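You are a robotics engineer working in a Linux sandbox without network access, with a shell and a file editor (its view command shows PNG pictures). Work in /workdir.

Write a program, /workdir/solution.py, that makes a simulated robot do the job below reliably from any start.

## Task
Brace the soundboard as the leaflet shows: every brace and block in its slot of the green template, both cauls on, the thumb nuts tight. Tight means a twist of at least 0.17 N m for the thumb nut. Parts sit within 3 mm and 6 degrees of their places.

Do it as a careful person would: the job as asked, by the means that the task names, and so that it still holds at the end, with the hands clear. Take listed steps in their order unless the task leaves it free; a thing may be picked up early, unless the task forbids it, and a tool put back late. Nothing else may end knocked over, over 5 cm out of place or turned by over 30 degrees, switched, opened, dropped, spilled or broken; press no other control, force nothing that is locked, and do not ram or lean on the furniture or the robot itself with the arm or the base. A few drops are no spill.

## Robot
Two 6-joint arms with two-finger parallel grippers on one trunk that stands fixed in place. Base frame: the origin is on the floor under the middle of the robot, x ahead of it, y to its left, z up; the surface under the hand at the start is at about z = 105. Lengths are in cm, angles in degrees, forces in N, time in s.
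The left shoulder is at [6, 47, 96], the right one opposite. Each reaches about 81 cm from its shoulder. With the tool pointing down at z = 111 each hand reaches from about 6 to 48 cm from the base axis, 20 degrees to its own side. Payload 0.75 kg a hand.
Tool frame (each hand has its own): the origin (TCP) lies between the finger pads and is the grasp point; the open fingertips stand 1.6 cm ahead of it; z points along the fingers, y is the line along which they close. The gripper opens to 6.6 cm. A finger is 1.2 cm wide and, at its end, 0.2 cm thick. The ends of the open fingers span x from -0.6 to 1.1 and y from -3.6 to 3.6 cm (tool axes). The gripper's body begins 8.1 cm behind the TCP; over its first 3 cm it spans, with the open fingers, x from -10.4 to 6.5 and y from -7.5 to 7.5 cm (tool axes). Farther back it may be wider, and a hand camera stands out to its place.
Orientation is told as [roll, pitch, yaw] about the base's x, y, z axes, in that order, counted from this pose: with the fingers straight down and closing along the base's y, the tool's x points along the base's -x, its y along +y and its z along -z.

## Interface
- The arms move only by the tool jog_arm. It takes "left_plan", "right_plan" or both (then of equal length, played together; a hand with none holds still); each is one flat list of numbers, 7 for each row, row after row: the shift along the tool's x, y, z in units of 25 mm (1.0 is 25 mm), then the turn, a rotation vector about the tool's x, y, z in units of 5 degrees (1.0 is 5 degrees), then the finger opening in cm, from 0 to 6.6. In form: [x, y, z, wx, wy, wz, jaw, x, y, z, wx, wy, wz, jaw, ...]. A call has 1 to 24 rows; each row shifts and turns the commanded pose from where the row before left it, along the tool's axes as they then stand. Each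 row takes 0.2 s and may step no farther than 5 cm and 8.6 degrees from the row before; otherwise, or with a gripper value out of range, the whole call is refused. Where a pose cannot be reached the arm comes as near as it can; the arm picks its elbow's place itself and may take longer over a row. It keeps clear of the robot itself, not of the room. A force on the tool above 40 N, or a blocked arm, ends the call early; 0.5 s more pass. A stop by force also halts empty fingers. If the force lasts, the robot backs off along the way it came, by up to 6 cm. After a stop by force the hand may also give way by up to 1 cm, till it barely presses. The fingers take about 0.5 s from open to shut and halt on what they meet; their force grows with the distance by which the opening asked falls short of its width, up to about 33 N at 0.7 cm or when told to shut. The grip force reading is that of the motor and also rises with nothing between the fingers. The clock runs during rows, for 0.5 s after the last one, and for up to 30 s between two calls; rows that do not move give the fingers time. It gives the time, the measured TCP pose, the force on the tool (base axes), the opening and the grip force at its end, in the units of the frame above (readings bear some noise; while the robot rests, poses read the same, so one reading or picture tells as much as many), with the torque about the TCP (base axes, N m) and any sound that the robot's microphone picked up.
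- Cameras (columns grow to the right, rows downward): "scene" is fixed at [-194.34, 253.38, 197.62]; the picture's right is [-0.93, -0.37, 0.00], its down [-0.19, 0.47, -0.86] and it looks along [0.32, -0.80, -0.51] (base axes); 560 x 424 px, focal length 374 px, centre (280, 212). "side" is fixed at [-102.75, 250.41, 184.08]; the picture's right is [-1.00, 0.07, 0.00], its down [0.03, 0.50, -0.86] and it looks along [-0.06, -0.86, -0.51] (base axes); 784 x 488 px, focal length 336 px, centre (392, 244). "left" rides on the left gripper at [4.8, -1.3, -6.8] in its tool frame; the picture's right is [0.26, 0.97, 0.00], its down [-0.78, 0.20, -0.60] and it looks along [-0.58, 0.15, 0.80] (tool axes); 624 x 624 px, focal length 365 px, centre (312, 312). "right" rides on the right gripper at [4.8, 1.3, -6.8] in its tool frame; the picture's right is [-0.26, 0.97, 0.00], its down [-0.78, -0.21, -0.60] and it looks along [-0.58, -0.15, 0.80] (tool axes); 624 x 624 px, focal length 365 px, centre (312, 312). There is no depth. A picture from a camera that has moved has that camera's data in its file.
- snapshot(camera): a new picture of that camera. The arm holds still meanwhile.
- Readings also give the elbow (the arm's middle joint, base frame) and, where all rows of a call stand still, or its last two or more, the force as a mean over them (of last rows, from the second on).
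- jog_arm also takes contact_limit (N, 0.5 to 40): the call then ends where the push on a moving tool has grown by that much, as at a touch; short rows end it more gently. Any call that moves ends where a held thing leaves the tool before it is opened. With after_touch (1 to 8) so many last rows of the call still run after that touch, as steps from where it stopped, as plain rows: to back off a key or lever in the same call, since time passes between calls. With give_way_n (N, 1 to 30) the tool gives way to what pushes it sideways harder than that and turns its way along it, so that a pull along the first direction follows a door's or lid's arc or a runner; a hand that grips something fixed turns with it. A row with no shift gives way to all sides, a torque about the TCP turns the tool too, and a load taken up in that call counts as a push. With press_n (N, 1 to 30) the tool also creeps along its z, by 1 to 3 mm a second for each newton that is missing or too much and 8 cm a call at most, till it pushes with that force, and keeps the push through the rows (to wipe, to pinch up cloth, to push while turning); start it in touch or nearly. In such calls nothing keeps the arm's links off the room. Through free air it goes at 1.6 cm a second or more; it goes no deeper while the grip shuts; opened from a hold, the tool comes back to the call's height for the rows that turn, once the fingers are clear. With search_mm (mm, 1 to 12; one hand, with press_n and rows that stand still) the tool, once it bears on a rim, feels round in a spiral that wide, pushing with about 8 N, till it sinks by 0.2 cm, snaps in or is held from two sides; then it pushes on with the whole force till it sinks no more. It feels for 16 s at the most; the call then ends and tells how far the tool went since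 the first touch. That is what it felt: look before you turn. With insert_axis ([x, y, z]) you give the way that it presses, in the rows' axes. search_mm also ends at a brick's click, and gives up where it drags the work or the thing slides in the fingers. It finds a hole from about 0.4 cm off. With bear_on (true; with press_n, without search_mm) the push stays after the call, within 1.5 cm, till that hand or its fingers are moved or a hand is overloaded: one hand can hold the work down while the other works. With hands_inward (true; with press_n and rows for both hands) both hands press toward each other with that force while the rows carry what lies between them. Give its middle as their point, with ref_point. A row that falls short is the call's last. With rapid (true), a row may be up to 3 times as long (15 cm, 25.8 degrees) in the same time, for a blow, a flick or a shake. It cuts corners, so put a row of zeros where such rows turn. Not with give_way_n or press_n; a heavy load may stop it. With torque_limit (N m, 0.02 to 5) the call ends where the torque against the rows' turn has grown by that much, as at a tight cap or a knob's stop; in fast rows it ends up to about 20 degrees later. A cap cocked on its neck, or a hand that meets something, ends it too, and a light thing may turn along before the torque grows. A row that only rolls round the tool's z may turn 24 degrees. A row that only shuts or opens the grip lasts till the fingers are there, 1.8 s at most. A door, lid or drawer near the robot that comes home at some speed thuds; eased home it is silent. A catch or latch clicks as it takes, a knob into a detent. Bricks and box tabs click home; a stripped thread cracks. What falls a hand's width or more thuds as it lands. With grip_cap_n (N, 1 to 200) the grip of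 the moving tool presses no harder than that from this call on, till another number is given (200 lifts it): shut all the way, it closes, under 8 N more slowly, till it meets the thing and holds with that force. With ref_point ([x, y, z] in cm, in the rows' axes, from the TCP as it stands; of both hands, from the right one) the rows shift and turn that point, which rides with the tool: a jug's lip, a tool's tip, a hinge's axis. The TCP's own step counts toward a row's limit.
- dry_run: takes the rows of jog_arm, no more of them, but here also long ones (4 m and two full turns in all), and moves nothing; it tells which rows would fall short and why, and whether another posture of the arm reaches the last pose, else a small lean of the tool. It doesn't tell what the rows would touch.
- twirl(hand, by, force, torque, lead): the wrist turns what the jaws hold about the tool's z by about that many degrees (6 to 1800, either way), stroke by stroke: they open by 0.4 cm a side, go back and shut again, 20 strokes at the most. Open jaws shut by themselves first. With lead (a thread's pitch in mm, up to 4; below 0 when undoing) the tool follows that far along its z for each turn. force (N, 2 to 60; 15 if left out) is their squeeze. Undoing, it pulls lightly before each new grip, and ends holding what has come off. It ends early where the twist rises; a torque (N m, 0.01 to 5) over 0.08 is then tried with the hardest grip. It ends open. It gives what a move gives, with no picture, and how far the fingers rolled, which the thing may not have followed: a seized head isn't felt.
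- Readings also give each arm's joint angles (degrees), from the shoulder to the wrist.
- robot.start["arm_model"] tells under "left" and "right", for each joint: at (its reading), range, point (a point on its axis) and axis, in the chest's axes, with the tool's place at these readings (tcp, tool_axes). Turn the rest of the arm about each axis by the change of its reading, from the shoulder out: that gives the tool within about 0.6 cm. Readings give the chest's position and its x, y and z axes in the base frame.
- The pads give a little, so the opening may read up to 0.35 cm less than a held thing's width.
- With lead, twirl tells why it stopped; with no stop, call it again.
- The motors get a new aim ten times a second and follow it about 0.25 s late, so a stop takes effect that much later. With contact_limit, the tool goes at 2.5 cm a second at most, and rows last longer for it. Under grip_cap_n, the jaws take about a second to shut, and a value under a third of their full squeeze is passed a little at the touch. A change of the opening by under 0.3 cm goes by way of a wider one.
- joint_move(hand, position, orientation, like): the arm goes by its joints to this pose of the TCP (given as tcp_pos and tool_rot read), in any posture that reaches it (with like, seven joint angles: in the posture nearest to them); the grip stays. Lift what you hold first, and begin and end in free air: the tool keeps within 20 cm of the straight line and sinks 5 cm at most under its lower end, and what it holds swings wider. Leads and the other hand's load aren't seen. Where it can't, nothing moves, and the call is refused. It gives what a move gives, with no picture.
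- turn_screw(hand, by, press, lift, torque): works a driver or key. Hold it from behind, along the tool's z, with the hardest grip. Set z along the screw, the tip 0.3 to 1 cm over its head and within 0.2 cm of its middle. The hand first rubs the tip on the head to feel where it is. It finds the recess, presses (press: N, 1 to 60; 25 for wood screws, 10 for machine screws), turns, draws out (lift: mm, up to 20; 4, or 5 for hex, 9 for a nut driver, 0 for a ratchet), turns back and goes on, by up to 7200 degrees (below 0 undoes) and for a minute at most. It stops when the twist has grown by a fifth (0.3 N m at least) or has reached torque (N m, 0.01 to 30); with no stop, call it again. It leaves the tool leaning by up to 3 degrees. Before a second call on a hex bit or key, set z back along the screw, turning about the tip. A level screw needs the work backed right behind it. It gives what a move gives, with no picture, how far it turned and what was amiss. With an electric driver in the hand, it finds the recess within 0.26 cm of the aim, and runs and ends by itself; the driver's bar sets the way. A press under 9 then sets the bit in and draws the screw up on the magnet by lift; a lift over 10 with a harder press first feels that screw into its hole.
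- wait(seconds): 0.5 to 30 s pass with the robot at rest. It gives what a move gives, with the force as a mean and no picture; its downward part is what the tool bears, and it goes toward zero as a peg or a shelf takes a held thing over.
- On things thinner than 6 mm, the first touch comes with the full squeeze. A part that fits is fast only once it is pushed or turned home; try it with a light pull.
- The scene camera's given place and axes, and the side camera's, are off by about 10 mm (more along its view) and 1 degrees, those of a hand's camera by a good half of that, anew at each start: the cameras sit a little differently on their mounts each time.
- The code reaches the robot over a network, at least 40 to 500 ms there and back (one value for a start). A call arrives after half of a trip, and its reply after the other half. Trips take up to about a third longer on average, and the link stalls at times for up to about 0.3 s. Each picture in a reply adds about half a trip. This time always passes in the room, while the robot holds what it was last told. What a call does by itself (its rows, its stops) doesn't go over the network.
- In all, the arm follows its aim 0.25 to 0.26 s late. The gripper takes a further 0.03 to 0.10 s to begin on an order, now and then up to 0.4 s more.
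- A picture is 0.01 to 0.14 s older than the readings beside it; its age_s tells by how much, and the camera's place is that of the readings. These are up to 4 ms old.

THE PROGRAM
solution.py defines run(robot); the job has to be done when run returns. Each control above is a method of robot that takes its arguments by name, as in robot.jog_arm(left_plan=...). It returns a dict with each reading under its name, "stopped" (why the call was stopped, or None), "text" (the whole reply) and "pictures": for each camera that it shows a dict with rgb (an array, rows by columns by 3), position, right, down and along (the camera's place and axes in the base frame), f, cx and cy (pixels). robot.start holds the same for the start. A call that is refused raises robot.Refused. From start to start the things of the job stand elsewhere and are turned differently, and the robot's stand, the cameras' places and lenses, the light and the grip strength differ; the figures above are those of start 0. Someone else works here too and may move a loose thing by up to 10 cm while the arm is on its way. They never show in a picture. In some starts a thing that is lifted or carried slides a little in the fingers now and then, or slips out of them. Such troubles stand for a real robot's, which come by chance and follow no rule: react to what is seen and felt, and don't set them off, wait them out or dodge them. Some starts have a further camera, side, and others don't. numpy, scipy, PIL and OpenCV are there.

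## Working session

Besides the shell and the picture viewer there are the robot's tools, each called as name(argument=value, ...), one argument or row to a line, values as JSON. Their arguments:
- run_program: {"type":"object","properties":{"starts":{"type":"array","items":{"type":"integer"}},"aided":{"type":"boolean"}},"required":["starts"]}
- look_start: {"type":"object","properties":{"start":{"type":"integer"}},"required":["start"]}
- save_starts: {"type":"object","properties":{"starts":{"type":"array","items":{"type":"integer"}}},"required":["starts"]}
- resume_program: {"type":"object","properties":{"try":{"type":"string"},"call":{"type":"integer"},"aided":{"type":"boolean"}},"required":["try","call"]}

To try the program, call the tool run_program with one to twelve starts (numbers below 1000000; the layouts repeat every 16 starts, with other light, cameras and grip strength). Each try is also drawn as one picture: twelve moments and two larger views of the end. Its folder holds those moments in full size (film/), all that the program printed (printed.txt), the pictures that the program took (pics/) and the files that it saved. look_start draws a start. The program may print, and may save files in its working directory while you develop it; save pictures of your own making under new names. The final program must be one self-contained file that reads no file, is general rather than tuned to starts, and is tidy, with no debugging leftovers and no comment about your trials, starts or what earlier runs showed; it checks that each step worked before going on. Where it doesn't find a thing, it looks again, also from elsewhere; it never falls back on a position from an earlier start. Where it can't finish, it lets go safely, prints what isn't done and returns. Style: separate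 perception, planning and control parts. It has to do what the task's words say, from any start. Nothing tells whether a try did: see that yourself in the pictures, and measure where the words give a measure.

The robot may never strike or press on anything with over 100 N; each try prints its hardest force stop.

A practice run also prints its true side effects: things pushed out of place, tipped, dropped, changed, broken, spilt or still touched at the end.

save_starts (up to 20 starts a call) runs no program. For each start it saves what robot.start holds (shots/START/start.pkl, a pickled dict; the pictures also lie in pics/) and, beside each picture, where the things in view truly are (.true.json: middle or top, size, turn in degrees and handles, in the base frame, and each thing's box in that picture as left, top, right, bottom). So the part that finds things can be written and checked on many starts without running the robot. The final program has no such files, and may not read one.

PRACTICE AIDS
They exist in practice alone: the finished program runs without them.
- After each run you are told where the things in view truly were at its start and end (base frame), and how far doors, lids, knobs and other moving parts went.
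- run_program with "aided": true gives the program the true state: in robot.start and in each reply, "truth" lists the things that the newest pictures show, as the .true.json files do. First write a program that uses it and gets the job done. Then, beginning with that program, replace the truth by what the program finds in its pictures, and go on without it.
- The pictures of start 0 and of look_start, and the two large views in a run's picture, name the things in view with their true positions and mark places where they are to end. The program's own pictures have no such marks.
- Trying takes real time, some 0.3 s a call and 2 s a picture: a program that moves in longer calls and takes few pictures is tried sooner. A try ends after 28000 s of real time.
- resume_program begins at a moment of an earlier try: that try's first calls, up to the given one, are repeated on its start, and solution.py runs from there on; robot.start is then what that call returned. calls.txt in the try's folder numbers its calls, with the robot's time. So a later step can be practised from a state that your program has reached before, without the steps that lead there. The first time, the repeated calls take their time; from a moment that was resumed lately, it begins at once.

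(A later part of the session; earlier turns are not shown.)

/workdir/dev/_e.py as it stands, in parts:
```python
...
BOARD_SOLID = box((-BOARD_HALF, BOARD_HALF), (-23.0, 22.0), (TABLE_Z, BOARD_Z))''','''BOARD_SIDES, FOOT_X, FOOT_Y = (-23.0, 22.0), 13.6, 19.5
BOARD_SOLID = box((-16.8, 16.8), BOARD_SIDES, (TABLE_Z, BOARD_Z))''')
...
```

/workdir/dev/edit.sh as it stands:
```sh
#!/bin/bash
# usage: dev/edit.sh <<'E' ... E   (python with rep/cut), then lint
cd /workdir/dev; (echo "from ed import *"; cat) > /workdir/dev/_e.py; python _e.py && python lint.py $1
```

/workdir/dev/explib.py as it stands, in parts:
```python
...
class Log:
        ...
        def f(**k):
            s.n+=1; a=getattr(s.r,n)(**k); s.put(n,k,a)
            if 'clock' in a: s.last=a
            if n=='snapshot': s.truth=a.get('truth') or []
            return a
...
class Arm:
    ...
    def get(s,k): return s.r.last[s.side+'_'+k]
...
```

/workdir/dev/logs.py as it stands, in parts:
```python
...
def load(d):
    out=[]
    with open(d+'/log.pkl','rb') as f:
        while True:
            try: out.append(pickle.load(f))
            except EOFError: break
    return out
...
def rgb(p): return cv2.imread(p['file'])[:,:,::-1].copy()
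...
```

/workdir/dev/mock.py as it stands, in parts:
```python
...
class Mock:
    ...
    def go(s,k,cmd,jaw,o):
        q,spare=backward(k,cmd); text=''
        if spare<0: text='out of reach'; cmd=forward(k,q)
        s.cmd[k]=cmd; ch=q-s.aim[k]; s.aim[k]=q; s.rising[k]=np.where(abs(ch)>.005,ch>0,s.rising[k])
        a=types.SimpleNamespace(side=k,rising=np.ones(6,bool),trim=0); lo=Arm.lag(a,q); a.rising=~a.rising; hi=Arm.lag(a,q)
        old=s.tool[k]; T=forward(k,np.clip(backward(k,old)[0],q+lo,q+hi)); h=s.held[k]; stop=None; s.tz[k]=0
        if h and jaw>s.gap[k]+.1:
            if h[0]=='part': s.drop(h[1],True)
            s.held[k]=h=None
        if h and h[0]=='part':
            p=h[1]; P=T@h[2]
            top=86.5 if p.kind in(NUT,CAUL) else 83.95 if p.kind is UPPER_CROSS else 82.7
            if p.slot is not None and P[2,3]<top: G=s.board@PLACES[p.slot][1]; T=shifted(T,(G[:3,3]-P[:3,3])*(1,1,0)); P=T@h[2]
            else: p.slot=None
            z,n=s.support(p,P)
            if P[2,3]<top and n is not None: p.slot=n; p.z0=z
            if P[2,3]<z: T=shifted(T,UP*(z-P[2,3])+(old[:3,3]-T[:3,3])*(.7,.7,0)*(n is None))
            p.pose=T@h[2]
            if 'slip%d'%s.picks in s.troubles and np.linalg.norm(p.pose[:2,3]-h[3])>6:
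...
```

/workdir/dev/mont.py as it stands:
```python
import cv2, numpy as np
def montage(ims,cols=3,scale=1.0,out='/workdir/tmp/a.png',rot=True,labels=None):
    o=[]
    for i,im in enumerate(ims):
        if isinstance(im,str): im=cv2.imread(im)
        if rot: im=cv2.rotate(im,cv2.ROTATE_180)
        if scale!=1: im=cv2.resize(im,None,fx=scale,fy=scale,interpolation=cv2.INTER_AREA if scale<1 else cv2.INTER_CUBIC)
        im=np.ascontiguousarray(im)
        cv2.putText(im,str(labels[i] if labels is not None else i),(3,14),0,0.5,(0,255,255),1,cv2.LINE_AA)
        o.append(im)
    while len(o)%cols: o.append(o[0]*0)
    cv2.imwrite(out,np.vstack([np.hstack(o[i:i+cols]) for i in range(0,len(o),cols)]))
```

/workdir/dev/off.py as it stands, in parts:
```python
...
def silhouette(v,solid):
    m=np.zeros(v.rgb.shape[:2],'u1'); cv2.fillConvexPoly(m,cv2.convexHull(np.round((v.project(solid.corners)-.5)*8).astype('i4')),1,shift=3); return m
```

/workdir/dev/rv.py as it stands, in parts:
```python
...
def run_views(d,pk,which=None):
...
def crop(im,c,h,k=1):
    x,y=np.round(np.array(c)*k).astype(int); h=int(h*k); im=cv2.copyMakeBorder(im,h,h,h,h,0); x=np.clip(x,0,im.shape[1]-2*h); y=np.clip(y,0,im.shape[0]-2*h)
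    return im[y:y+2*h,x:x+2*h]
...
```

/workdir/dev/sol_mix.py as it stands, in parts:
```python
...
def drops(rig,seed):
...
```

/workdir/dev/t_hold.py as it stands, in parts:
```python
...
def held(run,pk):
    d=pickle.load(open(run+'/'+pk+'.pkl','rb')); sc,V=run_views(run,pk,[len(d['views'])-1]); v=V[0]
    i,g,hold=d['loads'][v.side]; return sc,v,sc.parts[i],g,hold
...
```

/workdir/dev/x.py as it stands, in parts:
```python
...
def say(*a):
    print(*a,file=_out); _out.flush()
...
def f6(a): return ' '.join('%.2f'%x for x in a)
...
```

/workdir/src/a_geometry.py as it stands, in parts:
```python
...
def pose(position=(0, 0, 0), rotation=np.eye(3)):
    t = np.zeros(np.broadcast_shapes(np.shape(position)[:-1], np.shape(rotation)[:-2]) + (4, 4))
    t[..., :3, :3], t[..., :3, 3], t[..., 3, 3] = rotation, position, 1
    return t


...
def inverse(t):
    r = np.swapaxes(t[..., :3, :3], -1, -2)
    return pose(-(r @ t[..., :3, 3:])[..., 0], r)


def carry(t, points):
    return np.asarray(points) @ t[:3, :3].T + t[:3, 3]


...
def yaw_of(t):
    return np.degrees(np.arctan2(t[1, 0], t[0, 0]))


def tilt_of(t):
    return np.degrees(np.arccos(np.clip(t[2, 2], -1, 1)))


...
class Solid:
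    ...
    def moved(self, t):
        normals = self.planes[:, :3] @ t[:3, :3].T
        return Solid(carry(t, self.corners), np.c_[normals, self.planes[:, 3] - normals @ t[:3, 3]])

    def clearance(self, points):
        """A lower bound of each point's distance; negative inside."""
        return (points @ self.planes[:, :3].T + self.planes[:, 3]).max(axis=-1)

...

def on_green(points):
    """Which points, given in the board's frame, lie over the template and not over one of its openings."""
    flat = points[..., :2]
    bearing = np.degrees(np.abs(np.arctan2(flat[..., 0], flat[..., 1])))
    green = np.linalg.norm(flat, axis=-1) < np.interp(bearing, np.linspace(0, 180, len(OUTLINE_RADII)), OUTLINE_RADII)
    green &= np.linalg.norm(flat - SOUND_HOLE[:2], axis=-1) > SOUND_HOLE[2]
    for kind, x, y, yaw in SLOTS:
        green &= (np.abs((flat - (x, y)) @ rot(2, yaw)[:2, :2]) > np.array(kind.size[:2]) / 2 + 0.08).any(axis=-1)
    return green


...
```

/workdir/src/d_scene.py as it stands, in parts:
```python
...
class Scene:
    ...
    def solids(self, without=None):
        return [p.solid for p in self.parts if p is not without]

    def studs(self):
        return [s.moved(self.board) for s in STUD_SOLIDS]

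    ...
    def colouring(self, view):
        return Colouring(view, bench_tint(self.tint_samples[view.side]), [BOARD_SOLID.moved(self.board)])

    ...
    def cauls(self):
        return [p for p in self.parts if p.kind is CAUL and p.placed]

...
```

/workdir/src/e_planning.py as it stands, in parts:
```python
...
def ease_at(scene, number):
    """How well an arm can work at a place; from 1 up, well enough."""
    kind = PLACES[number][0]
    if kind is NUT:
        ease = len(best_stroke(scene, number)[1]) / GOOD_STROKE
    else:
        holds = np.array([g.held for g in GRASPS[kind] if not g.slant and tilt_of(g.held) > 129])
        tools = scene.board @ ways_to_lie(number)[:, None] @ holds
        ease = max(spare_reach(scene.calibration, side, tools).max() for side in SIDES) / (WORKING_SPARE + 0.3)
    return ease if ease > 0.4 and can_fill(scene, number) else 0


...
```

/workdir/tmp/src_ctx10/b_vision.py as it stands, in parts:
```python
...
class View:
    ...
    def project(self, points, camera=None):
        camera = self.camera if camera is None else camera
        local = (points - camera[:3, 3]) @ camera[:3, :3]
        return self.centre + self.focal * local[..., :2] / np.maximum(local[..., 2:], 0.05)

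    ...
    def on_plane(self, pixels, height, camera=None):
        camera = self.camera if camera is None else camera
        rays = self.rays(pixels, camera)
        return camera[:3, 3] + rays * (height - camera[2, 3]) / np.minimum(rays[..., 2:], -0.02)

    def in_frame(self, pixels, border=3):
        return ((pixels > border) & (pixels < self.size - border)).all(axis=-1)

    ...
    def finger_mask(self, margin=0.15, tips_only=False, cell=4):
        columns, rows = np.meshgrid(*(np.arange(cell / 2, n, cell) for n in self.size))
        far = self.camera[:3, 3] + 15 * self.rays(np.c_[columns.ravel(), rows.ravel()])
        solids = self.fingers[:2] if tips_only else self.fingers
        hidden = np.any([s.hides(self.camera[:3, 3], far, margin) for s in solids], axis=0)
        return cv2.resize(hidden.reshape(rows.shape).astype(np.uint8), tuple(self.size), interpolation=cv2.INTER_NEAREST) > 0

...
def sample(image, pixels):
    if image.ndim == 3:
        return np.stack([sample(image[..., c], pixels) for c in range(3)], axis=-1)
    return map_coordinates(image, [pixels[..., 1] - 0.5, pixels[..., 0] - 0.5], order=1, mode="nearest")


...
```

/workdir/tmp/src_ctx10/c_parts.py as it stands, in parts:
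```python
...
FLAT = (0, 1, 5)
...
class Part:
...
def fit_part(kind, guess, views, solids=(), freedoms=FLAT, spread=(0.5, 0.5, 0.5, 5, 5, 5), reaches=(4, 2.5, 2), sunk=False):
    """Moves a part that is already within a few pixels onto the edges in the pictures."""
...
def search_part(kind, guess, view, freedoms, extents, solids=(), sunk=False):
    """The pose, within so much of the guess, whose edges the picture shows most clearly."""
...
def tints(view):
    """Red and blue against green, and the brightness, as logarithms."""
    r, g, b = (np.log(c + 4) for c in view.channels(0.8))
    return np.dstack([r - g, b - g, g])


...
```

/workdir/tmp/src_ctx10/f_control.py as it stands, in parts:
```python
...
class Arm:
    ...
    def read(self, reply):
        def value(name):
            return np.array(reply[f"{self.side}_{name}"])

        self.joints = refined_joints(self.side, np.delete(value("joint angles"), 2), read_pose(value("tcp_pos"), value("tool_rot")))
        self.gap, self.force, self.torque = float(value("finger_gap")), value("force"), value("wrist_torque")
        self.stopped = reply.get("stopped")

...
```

```bash
cd /workdir && dev/edit.sh <<'E'
rep('e','if scene.cauls() or abs(sideways) < 4.5:','if scene.cauls() or abs(sideways) < 3.3:')
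rep('e','''    ahead = min(-2.0 - (inverse(scene.home) @ scene.board)[0, 3], 0.4 * abs(sideways) + ahead)
    return scene.home[:3, :2] @ (ahead, 1.5 * ahead * np.sign(sideways))''','''    room = -2.0 - (inverse(scene.home) @ scene.board)[0, 3]
    return scene.home[:3, :2] @ (1, 1.5 * np.sign(sideways)) * max(min(room, 0.4 * abs(sideways) + ahead), 1.1)''')
rep('e','np.r_[-30:0:3, 3, 4]','np.r_[-30:0:3, 3]')
E
python - <<'E'
s=open('/workdir/dev/mock.py').read()
s=s.replace("""        if h and h[0]=='part':
            p=h[1]; P=T@h[2]""","""        if h and h[0]=='board' and s.gap[k]<.1 and T[2,3]>old[2,3]+1.2: s.held[k]=h=None
        if not h and s.gap[k]<.1 and BOARD_SOLID.moved(s.board).clearance(carry(T,(PAD_X,0,1.6)))<.3 and carry(old,(PAD_X,0,1.6))[2]<81.8: s.held[k]=h=('board',)
        if h and h[0]=='part':
            p=h[1]; P=T@h[2]""")
open('/workdir/dev/mock.py','w').write(s)
E
(timeout 600 python dev/mock.py 1 > tmp/m1.txt 2>&1 &)
cd dev; cat rv.py | sed -n 1,34p; grep -h DROP ../runs/038_start100[67]/notes.txt | cut -c1-75; grep -h SETB ../runs/038_start1007/notes.txt; python - <<'E'
import pickle
L=pickle.load(open('/workdir/runs/038_start1006/log.pkl','rb')) if 0 else None
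E
ls ../runs/038_start1006/pics | tail -4
```

```text
ok
"""views of a finished run, located with a dumped calibration"""
from off import *
from mont import *
import pickle,glob,os
_c=os.getcwd(); os.chdir('/workdir/tmp'); exec(open('/workdir/dev/x.py').read()); os.chdir(_c)
def run_views(d,pk,which=None):
    sc=Scene(); restore_scene(sc,pickle.load(open(d+'/'+pk+'.pkl','rb')))
    files=sorted(glob.glob(d+'/pics/*.png'),key=lambda f:int(os.path.basename(f).split('_')[0])); snaps=[]; last=None
    for n,k,a in load(d):
        if 'clock' in a: last=a
        if n=='snapshot': snaps.append((k['camera'],dict(a['pictures'][k['camera']]),last))
    V=[]
    for i,((side,p,last),f) in enumerate(zip(snaps,files[-len(snaps):])):
        if which is not None and i not in which and i-len(snaps) not in which: continue
        p['file']=f; v=mkview(side,p,last); sc.locate(v); v.file=f; V.append(v)
    return sc,V
def draw(v,kind,at,im=None,col=(255,0,0),k=1,**kw):
    im=cv2.resize(v.rgb[:,:,::-1],None,fx=k,fy=k,interpolation=cv2.INTER_CUBIC) if im is None else im
    pts=part_edges(v,kind,at,**kw)[0]
    for q in v.project(carry(at,pts)): cv2.circle(im,tuple(np.round(q*k-.5).astype(int)),1,col,-1)
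    return im
def crop(im,c,h,k=1):
    x,y=np.round(np.array(c)*k).astype(int); h=int(h*k); im=cv2.copyMakeBorder(im,h,h,h,h,0); x=np.clip(x,0,im.shape[1]-2*h); y=np.clip(y,0,im.shape[0]-2*h)
    return im[y:y+2*h,x:x+2*h]
import off as _o; _o.say=lambda *a:print(*a); _o.f6=f6
def call_view(d,c,pk=None):
    """the view taken at call c (as in 'pic c'), with the scene of the dump before it"""
    N=open(d+'/notes.txt').read().split('\n'); k=sum(n=='snapshot' for n,_,_ in load(d)[:c+1])-1
    dumps=[(int(l.split()[3]),l.split()[1]) for l in N if l.startswith('DUMP')]
    sc,V=run_views(d,pk or ([n for t,n in dumps if t<=c] or [dumps[0][1]])[-1],[k]); return sc,V[0]
DROP short brace h 5.7 lean 0 42.04 -33.92 81.50 call 52 ght_elbow: [18.17,
DROP long tone bar h 4.6 lean 5 48.67 18.84 81.50 call 69 right_elbow: [4.4
DROP thumb nut h 4.5 lean 0 47.79 -46.18 81.50 call 86 ight_elbow: [22.2, -
DROP tail block h 4.1 lean 1 43.59 -15.35 81.50 call 102 ight_elbow: [22.13
DROP finger brace h 8.6 lean 5 41.92 49.85 81.50 call 121 right_elbow: [4.4
DROP shoulder bar h 9.6 lean 0 42.37 14.43 81.50 call 137 right_elbow: [4.4
DROP neck block h 9.5 lean 10 36.07 -45.98 81.50 call 154 [6.63, -46.94, 12
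DROP short brace h 8.0 lean 0 35.77 55.90 81.50 call 186 right_elbow: [4.62
DROP thumb nut h 6.0 lean 0 43.92 -13.73 81.50 call 204 ght_elbow: [22.39, 
DROP caul h 4.4 lean 0 36.26 -41.06 81.50 call 222 right_elbow: [13.5, -45.
DROP short brace h 8.3 lean 0 42.59 -14.13 81.50 call 53 ight_elbow: [20.92
DROP thumb nut h 5.4 lean 0 42.38 -20.14 81.50 call 78  right_elbow: [20.4,
DROP tail block h 7.2 lean 35 53.79 -45.08 81.50 call 96 ight_elbow: [17.36
DROP finger brace h 6.5 lean 0 42.29 11.14 81.50 call 113  right_elbow: [4.
DROP shoulder bar h 5.0 lean 0 40.57 50.78 81.50 call 129  right_elbow: [4.
DROP neck block h 9.2 lean 6 40.97 -12.83 81.50 call 146 ight_elbow: [18.73
DROP short tone bar h 4.7 lean 11 40.89 38.93 81.50 call 166  right_elbow: 
DROP short brace h 9.8 lean 0 43.95 -18.80 81.50 call 183 ight_elbow: [20.3
DROP thumb nut h 9.7 lean 0 35.02 -51.04 81.50 call 200  [9.18, -47.55, 126
DROP caul h 9.5 lean 5 44.01 -9.88 81.50 call 216 ight_elbow: [22.02, -31.8
SETBACK Lost("the long tone bar isn't where it was")
265_right.json
265_right.png
267_right.json
267_right.png
```

```bash
cd /workdir/dev && cat > t_drops.py <<'E'
from rv import *
def cases():
    for st in (1006,1007):
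        d='/workdir/runs/038_start%d'%st; L=load(d); N=open(d+'/notes.txt').read().split('\n'); cur=None
        for l in N:
            if l.startswith('DROP'): cur=l
            if l.startswith('DUMP d'):
                name=l.split()[1]; c=int(l.split()[3]); kind=next(k for k in KINDS if cur[5:].startswith(k.name))
                k=sum(n=='snapshot' for n,_,_ in L[:c+1]); at=np.array(list(map(float,cur.split('call')[0].split()[-3:])))
                sc,V=run_views(d,name,[k-3,k-2,k-1])
                T=[t for n,_,a in L[c-7:c+1] if n=='snapshot' or 'truth' in a for t in a.get('truth') or [] if kind.name in t['name']]
                t=min(T,key=lambda t:np.linalg.norm(np.array(t.get('middle'))[:2]-at[:2]),default=None)
                yield st,name,kind,at,sc,V,t
if __name__=='__main__':
    ims=[]
    for st,name,kind,at,sc,V,t in cases():
        print(st,name,kind.name,t and (t['middle'],t.get('size'),t.get('turn')))
        if t and t['middle'][2]>82:
            v=V[1]; ims.append(cv2.resize(crop(np.ascontiguousarray(v.rgb[:,:,::-1]),v.project(np.array(t['middle'])),170),(280,280)))
    ims+=[ims[0]*0]*(-len(ims)%4)
    cv2.imwrite('/workdir/tmp/drops.png',np.vstack([np.hstack(ims[i:i+4]) for i in range(0,len(ims),4)]))
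E
python t_drops.py
```

```text
Traceback (most recent call last):
  File "/workdir/dev/t_drops.py", line 16, in <module>
    for st,name,kind,at,sc,V,t in cases():
                                  ~~~~~^^
  File "/workdir/dev/t_drops.py", line 12, in cases
    t=min(T,key=lambda t:np.linalg.norm(np.array(t.get('middle'))[:2]-at[:2]),default=None)
  File "/workdir/dev/t_drops.py", line 12, in <lambda>
    t=min(T,key=lambda t:np.linalg.norm(np.array(t.get('middle'))[:2]-at[:2]),default=None)
                                        ~~~~~~~~~~~~~~~~~~~~~~~~~^^^^
IndexError: too many indices for array: array is 0-dimensional, but 1 were indexed
```

View /workdir/tmp/drops.png

```text
The path /workdir/tmp/drops.png does not exist. Please provide a valid path.
```

```bash
cd /workdir/dev && python - <<'E'
from rv import *
L=load('/workdir/runs/038_start1006'); print([t for t in L[105][2]['truth'] if 'tail' in t['name']] or L[106][2]['truth'][:1])
E
sed -n 88,90p x.py
```

```text
def full(rig,name):
    t=[x for x in _things(rig) if name in x['name']]
    return t and '%s y%d t%d %s'%(t[0]['centre'],t[0]['yaw'],t[0]['tilt'],t[0]['foot_top_z'])Traceback (most recent call last):
  File "<stdin>", line 1, in <module>
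  File "/workdir/dev/rv.py", line 5, in <module>
    _c=os.getcwd(); os.chdir('/workdir/tmp'); exec(open('/workdir/dev/x.py').read()); os.chdir(_c)
                                              ~~~~^^^^^^^^^^^^^^^^^^^^^^^^^^^^^^^^^^
  File "<string>", line 3, in <module>
ModuleNotFoundError: No module named 'explib'
```

```bash
cd /workdir/dev && sed -i "s/np.array(t.get('middle'))/np.array(t['centre'])/; s/t and (t\['middle'\],t.get('size'),t.get('turn'))/t and (t['centre'],t['yaw'],t['tilt'],t['foot_top_z'])/; s/t\['middle'\]/t['centre']/g" t_drops.py && python t_drops.py; cat ../tmp/m1.txt | tail -2 | cut -c1-250
```

```text
1006 d0 short brace ([42.0, -34.0, 86.4], -180.0, 0, [85.7, 87.1])
1006 d1 long tone bar ([48.5, 18.8, 83.3], 165.0, 0, [82.7, 84.0])
1006 d2 thumb nut ([47.6, -46.3, 85.3], 28.0, 0, [84.6, 86.0])
1006 d3 tail block ([43.3, -15.5, 89.7], -105.0, 0, [86.5, 93.0])
1006 d4 finger brace ([41.9, 49.9, 89.4], 180.0, 0, [88.8, 90.1])
1006 d5 shoulder bar ([42.3, 14.5, 83.5], 105.0, 0, [82.7, 84.3])
1006 d6 neck block ([35.9, -46.1, 92.6], -1.0, 0, [89.6, 95.6])
1006 d8 short brace ([35.7, 56.0, 80.6], -29.0, 0, [80.0, 81.3])
1006 d9 thumb nut ([43.9, -13.9, 89.0], -80.0, 0, [88.3, 89.7])
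1006 d10 caul ([36.1, -41.2, 85.2], -90.0, 0, [84.5, 85.9])
1007 d0 short brace ([42.5, -14.4, 91.4], -75.0, 0, [90.7, 92.0])
1007 d2 thumb nut ([42.2, -20.4, 88.6], -137.0, 0, [87.9, 89.3])
1007 d3 tail block ([53.3, -45.3, 90.7], 180.0, 0, [87.4, 93.9])
1007 d4 finger brace ([42.1, 10.9, 89.8], 60.0, 1, [89.1, 90.4])
1007 d5 shoulder bar ([40.6, 50.6, 85.9], 59.0, 0, [85.1, 86.7])
1007 d6 neck block ([34.0, -12.6, 84.7], 90.0, 90, [82.0, 87.5])
1007 d7 short tone bar ([40.8, 38.8, 85.6], 150.0, 1, [84.9, 86.3])
1007 d8 short brace ([43.7, -19.0, 93.1], -179.0, 0, [92.5, 93.8])
1007 d9 thumb nut ([34.7, -51.1, 90.6], 8.0, 0, [89.9, 91.4])
1007 d10 caul ([43.9, -10.0, 84.4], 72.0, 4, [82.7, 86.2])
                                ~^^^^^^^^
TypeError: 'NoneType' object is not subscriptable
```

View /workdir/tmp/drops.png

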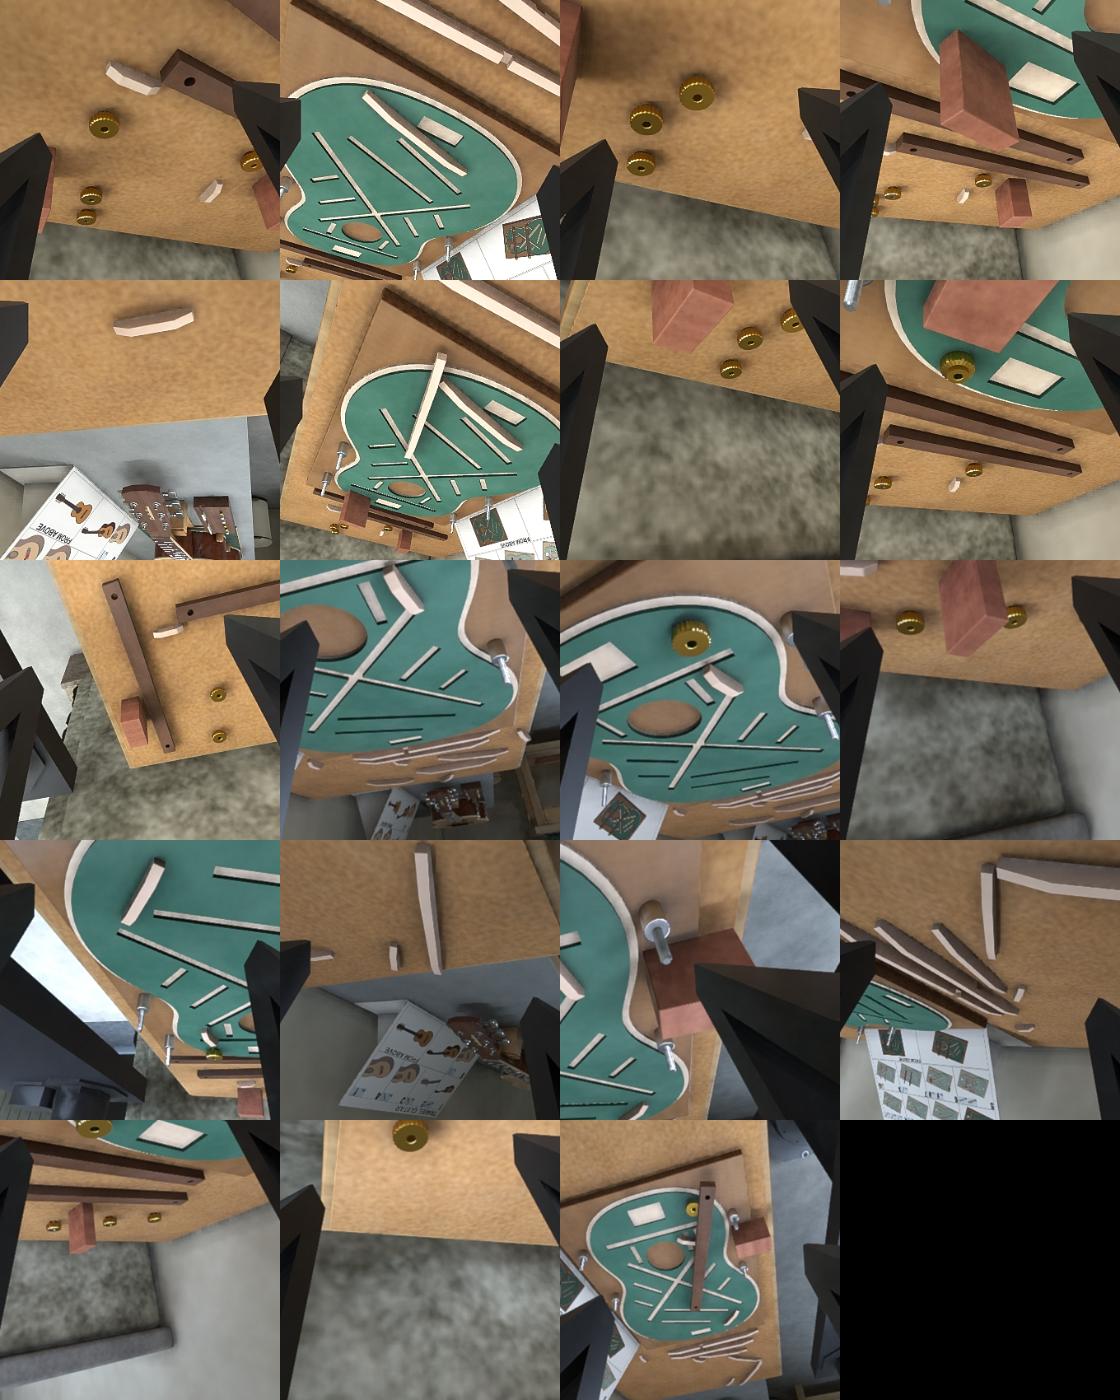

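```bash
cd /workdir && tail -12 tmp/m1.txt | cut -c1-200; grep "slide\|berth.*\[\|SETB" tmp/mock1/notes.txt | cut -c1-120 | tail -14; sed -n 7,88p src/b_vision.py
```

```text
           ~~~~~~~~~~~~~~~^^^^^^^^^^^^^^^^^^^^^^^^^^^^^^^^^^^^^^^
  File "/workdir/src/i_job.py", line 129, in move_board
    self.slide_board(plan_leg(self.scene, goal))
    ~~~~~~~~~~~~~~~~^^^^^^^^^^^^^^^^^^^^^^^^^^^^
  File "/workdir/src/h_hands.py", line 247, in slide_board
    say(' slide', f6(shift), side, f6(handle[:3, 3]), gdesc(grasp), 'yaw %.1f' % yaw_of(self.scene.board), 't', clock(self))
                                                      ~~~~~^^^^^^^
  File "<string>", line 67, in gdesc
  File "/workdir/src/a_geometry.py", line 71, in carry
    return np.asarray(points) @ t[:3, :3].T + t[:3, 3]
                                ~^^^^^^^^
TypeError: 'NoneType' object is not subscriptable
class View:
    """One picture of a hand camera, with the arm's state when it was taken."""

    def __init__(self, side, picture, joints, gap):
        self.side, self.joints, self.gap = side, joints, gap
        self.rgb = np.asarray(picture["rgb"])
        self.colours = self.rgb.astype(np.float32)
        self.focal = picture["f"]
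        self.centre = np.array([picture["cx"], picture["cy"]])
        self.size = np.array(self.rgb.shape[1::-1])
        self.camera = self.tool = self.near_finger = None
        self.fingers = []

    def locate(self, camera, mount):
        self.camera, self.tool = camera, camera @ inverse(mount)
        self.fingers = [s.moved(self.tool) for shape in (FINGER_WEDGE, FINGER_ROOT) for s in finger_solids(self.gap, shape)]
        if self.near_finger is None:
            r, g, b = self.channels(1.0)
            black = (np.maximum(np.maximum(r, g), b) < 100) & (r < 1.25 * b + 8) & (g < 1.25 * r + 6)
            black = cv2.morphologyEx((black & self.finger_mask(0.4)).astype(np.uint8), cv2.MORPH_OPEN, np.ones((5, 5)))
            self.near_finger = cv2.dilate(black | self.finger_mask(-0.1, True), np.ones((9, 9)))

    def project(self, points, camera=None):
        camera = self.camera if camera is None else camera
        local = (points - camera[:3, 3]) @ camera[:3, :3]
        return self.centre + self.focal * local[..., :2] / np.maximum(local[..., 2:], 0.05)

    def rays(self, pixels, camera=None):
        camera = self.camera if camera is None else camera
        flat = (np.asarray(pixels) - self.centre) / self.focal
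        return np.concatenate([flat, np.ones_like(flat[..., :1])], axis=-1) @ camera[:3, :3].T

    def on_plane(self, pixels, height, camera=None):
        camera = self.camera if camera is None else camera
        rays = self.rays(pixels, camera)
        return camera[:3, 3] + rays * (height - camera[2, 3]) / np.minimum(rays[..., 2:], -0.02)

    def in_frame(self, pixels, border=3):
        return ((pixels > border) & (pixels < self.size - border)).all(axis=-1)

    def sees(self, points, solids=(), margin=0.12):
        """Which points are in the picture and hidden neither by the fingers nor by the solids."""
        pixels = self.project(points)
        seen = self.in_frame(pixels) & (sample(self.near_finger, pixels) == 0)
        for solid in solids:
            seen[seen] = ~solid.hides(self.camera[:3, 3], points[seen], margin)
        return seen

    def finger_mask(self, margin=0.15, tips_only=False, cell=4):
        columns, rows = np.meshgrid(*(np.arange(cell / 2, n, cell) for n in self.size))
        far = self.camera[:3, 3] + 15 * self.rays(np.c_[columns.ravel(), rows.ravel()])
        solids = self.fingers[:2] if tips_only else self.fingers
        hidden = np.any([s.hides(self.camera[:3, 3], far, margin) for s in solids], axis=0)
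        return cv2.resize(hidden.reshape(rows.shape).astype(np.uint8), tuple(self.size), interpolation=cv2.INTER_NEAREST) > 0

    def channels(self, blur=0.0):
        return cv2.split(cv2.GaussianBlur(self.colours, (0, 0), blur) if blur else self.colours)

    def silhouette(self, solid):
        depth = (solid.corners - self.camera[:3, 3]) @ self.camera[:3, 2] - 1.0
        ahead, behind = solid.corners[depth > 0], solid.corners[depth <= 0]
        share = depth[depth > 0, None] / (depth[depth > 0, None] - depth[depth <= 0])
        corners = np.vstack([ahead, *(ahead[:, None] + share[..., None] * (behind - ahead[:, None]))])
        mask = np.zeros(self.rgb.shape[:2], np.uint8)
        if len(corners):
            cv2.fillConvexPoly(mask, cv2.convexHull(np.round((self.project(corners) - 0.5) * 8).astype(np.int32)), 1, shift=3)
        return mask > 0

    def green(self):
        r, g, b = self.channels(1.0)
        return (g > 1.2 * r + 4) & (g > 0.92 * b)


def sample(image, pixels):
    if image.ndim == 3:
        return np.stack([sample(image[..., c], pixels) for c in range(3)], axis=-1)
    return map_coordinates(image, [pixels[..., 1] - 0.5, pixels[..., 0] - 0.5], order=1, mode="nearest")


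def marked(mask, pixels):
    return sample(mask.view(np.uint8), pixels) > 0
```

```bash
cd /workdir && sed -i 's/carry(g.held/carry(g.tool if g.held is None else g.held/; s/tilt_of(g.held)/tilt_of(g.tool if g.held is None else g.held)/' dev/x.py && sed -n 66,67p dev/x.py && (timeout 600 python dev/mock.py 1 > tmp/m1.txt 2>&1 &) ; sleep 3; cd /workdir && dev/edit.sh <<'E'
rep('a','''def on_green(points):
    """Which points, given in the board's frame, lie over the template and not over one of its openings."""
    flat = points[..., :2]
    bearing = np.degrees(np.abs(np.arctan2(flat[..., 0], flat[..., 1])))
    green = np.linalg.norm(flat, axis=-1) < np.interp(bearing, np.linspace(0, 180, len(OUTLINE_RADII)), OUTLINE_RADII)
    green &= np.linalg.norm(flat - SOUND_HOLE[:2], axis=-1) > SOUND_HOLE[2]
''','''def beyond_template(points):
    """How far points, given in the board's frame, lie outside the template's outline."""
    bearing = np.degrees(np.abs(np.arctan2(points[..., 0], points[..., 1])))
    return np.linalg.norm(points[..., :2], axis=-1) - np.interp(bearing, np.linspace(0, 180, len(OUTLINE_RADII)), OUTLINE_RADII)


def beyond_board(points):
    return BOARD_SOLID.clearance(points * (1, 1, 0) + UP * (TABLE_Z + BOARD_Z) / 2)


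def on_green(points):
    """Which points, given in the board's frame, lie over the template and not over one of its openings."""
    flat = points[..., :2]
    green = (beyond_template(points) < 0) & (np.linalg.norm(flat - SOUND_HOLE[:2], axis=-1) > SOUND_HOLE[2])
''')
s=open('/workdir/src/c_parts.py').read()
s+='''

def strangeness(colouring, board, solids):
    """For each pixel: 1 where something unknown covers the board or the bench, -2 where they show bare, else 0."""
    view, green = colouring.view, colouring.view.green()
    pixels = np.dstack(np.meshgrid(*(np.arange(n) + 0.5 for n in view.size)))
    top, under = (carry(inverse(board), view.on_plane(pixels, z)) for z in (TEMPLATE_Z, BOARD_Z))
    known = np.any([view.finger_mask(0.2)] + [view.silhouette(s) for s in solids], axis=0).astype(np.uint8)
    clear = cv2.dilate(known, np.ones((5, 5))) == 0
    plain = clear & (beyond_board(under) < -0.4) & (np.minimum(beyond_template(top), beyond_template(under)) > 1.3)
    brown = plain & (np.abs(colouring.tints - np.median(colouring.tints[plain], axis=0)) < (0.1, 0.1, 0.6)).all(axis=2) if plain.any() else plain
    due_green = cv2.erode(on_green(top).astype(np.uint8), np.ones((5, 5))) > 0
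    strange = (due_green & ~green) | (plain & ~brown) | ((colouring.rest | colouring.red) & ~colouring.hidden)
    return ((strange - 2.0 * (green | brown | colouring.bare)) * clear).astype(np.float32)


def spot_stray(kind, views, maps, board):
    """The pose, on the board or beside it, at which a part would best cover what is strange in the pictures; None if at none."""
    length, width, height = kind.size
    ground = np.dstack([*np.mgrid[-34:34:0.25, -40:40:0.25], np.zeros((272, 320))])
    ground[..., 2] = np.where(beyond_template(ground) < 1.5, TEMPLATE_Z, np.where(beyond_board(ground) < 1.5, BOARD_Z, TABLE_Z))
    reach = np.arange(-int(2.4 * length), int(2.4 * length) + 1) * 0.25
    spots = np.dstack(np.meshgrid(reach, reach, indexing="ij"))
    best = 0.2, None
    for rise in (0, 1.0):
        seen = [(view, strange, view.project(carry(board, ground + UP * (rise + height / 2)))) for view, strange in zip(views, maps)]
        plan = np.mean([sample(strange, pixels) * view.in_frame(pixels) for view, strange, pixels in seen], axis=0)
        for yaw in np.arange(0, 180, min(15, 45 / length)):
            shape = (np.abs(spots @ rot(2, yaw)[:2, :2]) < (length / 2, width / 2)).all(axis=2)
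            score = cv2.filter2D(plan, -1, shape / shape.sum()) * (beyond_board(ground) < 5) - 0.03 * rise
            cell = np.unravel_index(score.argmax(), score.shape)
            if score[cell] > best[0]:
                best = score[cell], board @ pose(ground[cell] + UP * rise, rot(2, yaw))
    say('  stray', kind.name, '%.2f' % best[0])
    return best[1]


def fit_stray(kind, guess, views, solids):
    """Fits a part that may be leaning on something to pictures from several sides."""
    swing = min(25.0, np.degrees(2.4 / kind.size[0]))
    fits = []
    for first, second in itertools.permutations(views, 2):
        found = search_part(kind, guess, first, FLAT, (0.6, 0.5, swing / 2), solids)
        for start in (found, search_part(kind, found, second, (1, 2, 4), (0.4, 0.8, swing), solids)):
            fits.append(fit_part(kind, start, views, solids, range(6), (0.6, 0.5, 0.6, 6, swing / 2, swing / 2), (8, 5, 3, 2)))
    return max(filter(None, fits), key=lambda fit: fit.agreement, default=None)
'''
open('/workdir/src/c_parts.py','w').write(s)
E
cd dev && python - <<'E'
s=open('t_drops.py').read()
s=s.replace("T=[t for n,_,a in L[c-7:c+1] if n=='snapshot' or 'truth' in a for t in a.get('truth') or [] if kind.name in t['name']]","T=[t for t in [a for n,_,a in L[:c+2] if a.get('truth')][-1]['truth'] if kind.name in t['name']]")
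s=s[:s.index("if __name__")]
open('t_drops.py','w').write(s)
open('t_stray.py','w').write('''from t_drops import *
import off,time
off.say=lambda *a:print(*a,end=' ')
ims=[]
for st,name,kind,at,sc,V,t in cases():
    t0=time.time(); sol=sc.solids()+sc.studs()
    M=[strangeness(sc.colouring(v),sc.board,sol) for v in V]
    g=spot_stray(kind,V,M,sc.board); f=g is not None and fit_stray(kind,g,V,sol)
    print(st,name,t and (t['centre'],t['yaw'],t['tilt']),f and '%s y%.0f t%.0f a%.2f'%(f6(Part(kind,f.pose).centre),yaw_of(f.pose),tilt_of(f.pose),f.agreement),'%.0fs'%(time.time()-t0))
    if g is not None and len(ims)<8:
        im=V[0].rgb[:,:,::-1].copy(); im[M[0]>0]=(255,0,255); im[M[0]==0]//=2; ims.append(cv2.resize(im,(312,312)))
ims+=[ims[0]*0]*(-len(ims)%4)
cv2.imwrite('/workdir/tmp/drops.png',np.vstack([np.hstack(ims[i:i+4]) for i in range(0,len(ims),4)]))
''')
E
python t_stray.py
```

```text
def gdesc(g):
    T=g.held; return '(u%.0f l%.0f'%(carry(T,(PAD_X,0,TIP_Z))[0],np.degrees(np.arccos(min(1,-T[2,2]))))+(' r%d'%g.slant if g.slant else '')+')'
ok
  stray short brace 0.33 1006 d0 ([42.0, -34.0, 80.6], -180.0, 0) 71.36 -18.88 80.12 y9 t6 a0.85 2s
  stray long tone bar 1.00 1006 d1 ([48.5, 18.8, 83.3], 165.0, 0) 67.94 5.32 81.00 y95 t7 a0.69 4s
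  stray thumb nut 0.20 1006 d2 ([47.6, -46.3, 80.7], 28.0, 0) False 1s
  stray tail block 0.64 1006 d3 ([43.3, -15.5, 85.9], -106.0, 0) 43.55 -15.53 86.00 y164 t0 a0.86 2s
  stray finger brace 0.20 1006 d4 ([41.9, 49.9, 80.6], -180.0, 0) False 2s
  stray shoulder bar 0.96 1006 d5 ([42.3, 14.5, 83.5], 105.0, 0) 72.36 -0.11 80.54 y139 t12 a0.41 4s
  stray neck block 0.20 1006 d6 ([35.9, -46.1, 83.0], -1.0, 0) False 2s
  stray short brace 0.53 1006 d8 ([35.7, 56.0, 80.6], -29.0, 0) 54.11 17.57 83.37 y168 t14 a0.77 2s
  stray thumb nut 1.00 1006 d9 ([43.9, -16.3, 83.4], 83.0, 180) 40.78 -9.91 82.74 y-2 t62 a0.25 2s
  stray caul 0.20 1006 d10 ([37.0, -41.1, 80.7], -87.0, 0) False 4s
  stray short brace 0.91 1007 d0 ([42.5, -14.5, 83.3], -75.0, 0) 42.62 -14.25 83.48 y106 t1 a0.95 2s
  stray thumb nut 0.98 1007 d2 ([42.2, -20.4, 83.4], -137.0, 0) 70.06 18.23 79.97 y-3 t12 a0.52 2s
  stray tail block 0.20 1007 d3 ([53.3, -45.3, 83.2], 180.0, 0) False 2s
  stray finger brace 1.00 1007 d4 ([41.3, 11.3, 83.3], 48.0, 0) 41.41 11.57 83.42 y49 t1 a0.95 2s
  stray shoulder bar 0.20 1007 d5 ([40.6, 50.6, 80.8], 59.0, 0) False 3s
  stray neck block 0.68 1007 d6 ([34.0, -12.6, 84.7], 90.0, 90) 34.35 -12.43 84.58 y2 t1 a0.51 2s
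  stray short tone bar 0.67 1007 d7 ([40.8, 38.6, 80.6], 147.0, 0) 65.70 6.10 82.22 y82 t26 a0.74 3s
  stray short brace 0.82 1007 d8 ([42.4, -14.5, 83.3], -74.0, 0) 42.58 -14.24 83.40 y106 t2 a0.96 2s
  stray thumb nut 0.20 1007 d9 ([34.7, -51.1, 80.7], 8.0, 0) False 1s
  stray caul 0.66 1007 d10 ([43.9, -10.0, 84.4], 72.0, 4) 68.36 4.83 80.24 y91 t27 a0.65 4s
```

```bash
cd /workdir && sed -i '67s/T=g.held;/T=g.tool if g.held is None else g.held;/' dev/x.py; pkill -f mock.py; (timeout 600 python dev/mock.py 1 > tmp/m1.txt 2>&1 &) ; sleep 3; dev/edit.sh <<'E'
rep('c','''    strange = (due_green & ~green) | (plain & ~brown) | ((colouring.rest | colouring.red) & ~colouring.hidden)
''','''    on_bench = (colouring.rest | colouring.red) & ~colouring.hidden & (under[..., 0] < 15)
    strange = (due_green & ~green) | (plain & ~brown) | on_bench
''')
rep('c','def spot_stray(kind, views, maps, board):','def spot_stray(kind, views, maps, board, near):')
rep('c','''    best = 0.2, None
''','''    unlikely = np.linalg.norm(carry(board, ground)[..., :2] - near[:2], axis=2) / 100 + (beyond_board(ground) > 5)
    best = 0.15, None
''')
rep('c','''shape / shape.sum()) * (beyond_board(ground) < 5) - 0.03 * rise''','''shape / shape.sum()) - unlikely - 0.03 * rise''')
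E
cd dev; sed -i 's/sc.board); f=/sc.board,at); f=/; s/^    t0=time.time();/    if beyond_board(carry(inverse(sc.board),at))>3: continue\n    t0=time.time();/' t_stray.py; python t_stray.py; grep -n "Lost\|SETB" ../runs/037_start{72,65}/notes.txt | head -5 | cut -c1-120
```

```text
ok
  stray long tone bar 0.99 1006 d1 ([48.5, 18.8, 83.3], 165.0, 0) 48.54 18.89 83.46 y165 t1 a0.99 3s
  stray tail block 0.64 1006 d3 ([43.3, -15.5, 85.9], -106.0, 0) 43.55 -15.53 86.00 y164 t0 a0.86 3s
  stray shoulder bar 0.74 1006 d5 ([42.3, 14.5, 83.5], 105.0, 0) 47.38 19.31 83.28 y165 t9 a0.75 3s
  stray thumb nut 0.96 1006 d9 ([43.9, -16.3, 83.4], 83.0, 180) 41.32 -9.42 82.71 y2 t26 a0.19 2s
  stray short brace 0.90 1007 d0 ([42.5, -14.5, 83.3], -75.0, 0) 42.62 -14.25 83.48 y106 t1 a0.95 2s
  stray thumb nut 0.87 1007 d2 ([42.2, -20.4, 83.4], -137.0, 0) 42.41 -20.17 83.43 y13 t1 a0.90 2s
  stray finger brace 0.99 1007 d4 ([41.3, 11.3, 83.3], 48.0, 0) 41.41 11.57 83.42 y49 t1 a0.95 2s
  stray neck block 0.61 1007 d6 ([34.0, -12.6, 84.7], 90.0, 90) 34.35 -12.43 84.58 y2 t1 a0.51 3s
  stray short brace 0.77 1007 d8 ([42.4, -14.5, 83.3], -74.0, 0) 42.58 -14.24 83.40 y106 t2 a0.96 2s
  stray caul 0.48 1007 d10 ([43.9, -10.0, 84.4], 72.0, 4) 43.96 -9.73 84.56 y72 t4 a0.87 4s
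../runs/037_start72/notes.txt:117:SETBACK Setback('stopped in row 5 (right hand): the held thing left the tool; the comm
../runs/037_start72/notes.txt:216:SETBACK Setback('no upper cross brace is to be seen') 403.3 
../runs/037_start72/notes.txt:267:SETBACK Setback('no upper cross brace is to be seen') 491.2 
../runs/037_start72/notes.txt:318:SETBACK Setback('no upper cross brace is to be seen') 572.8 
../runs/037_start72/notes.txt:369:SETBACK Setback('no upper cross brace is to be seen') 660.0 
```

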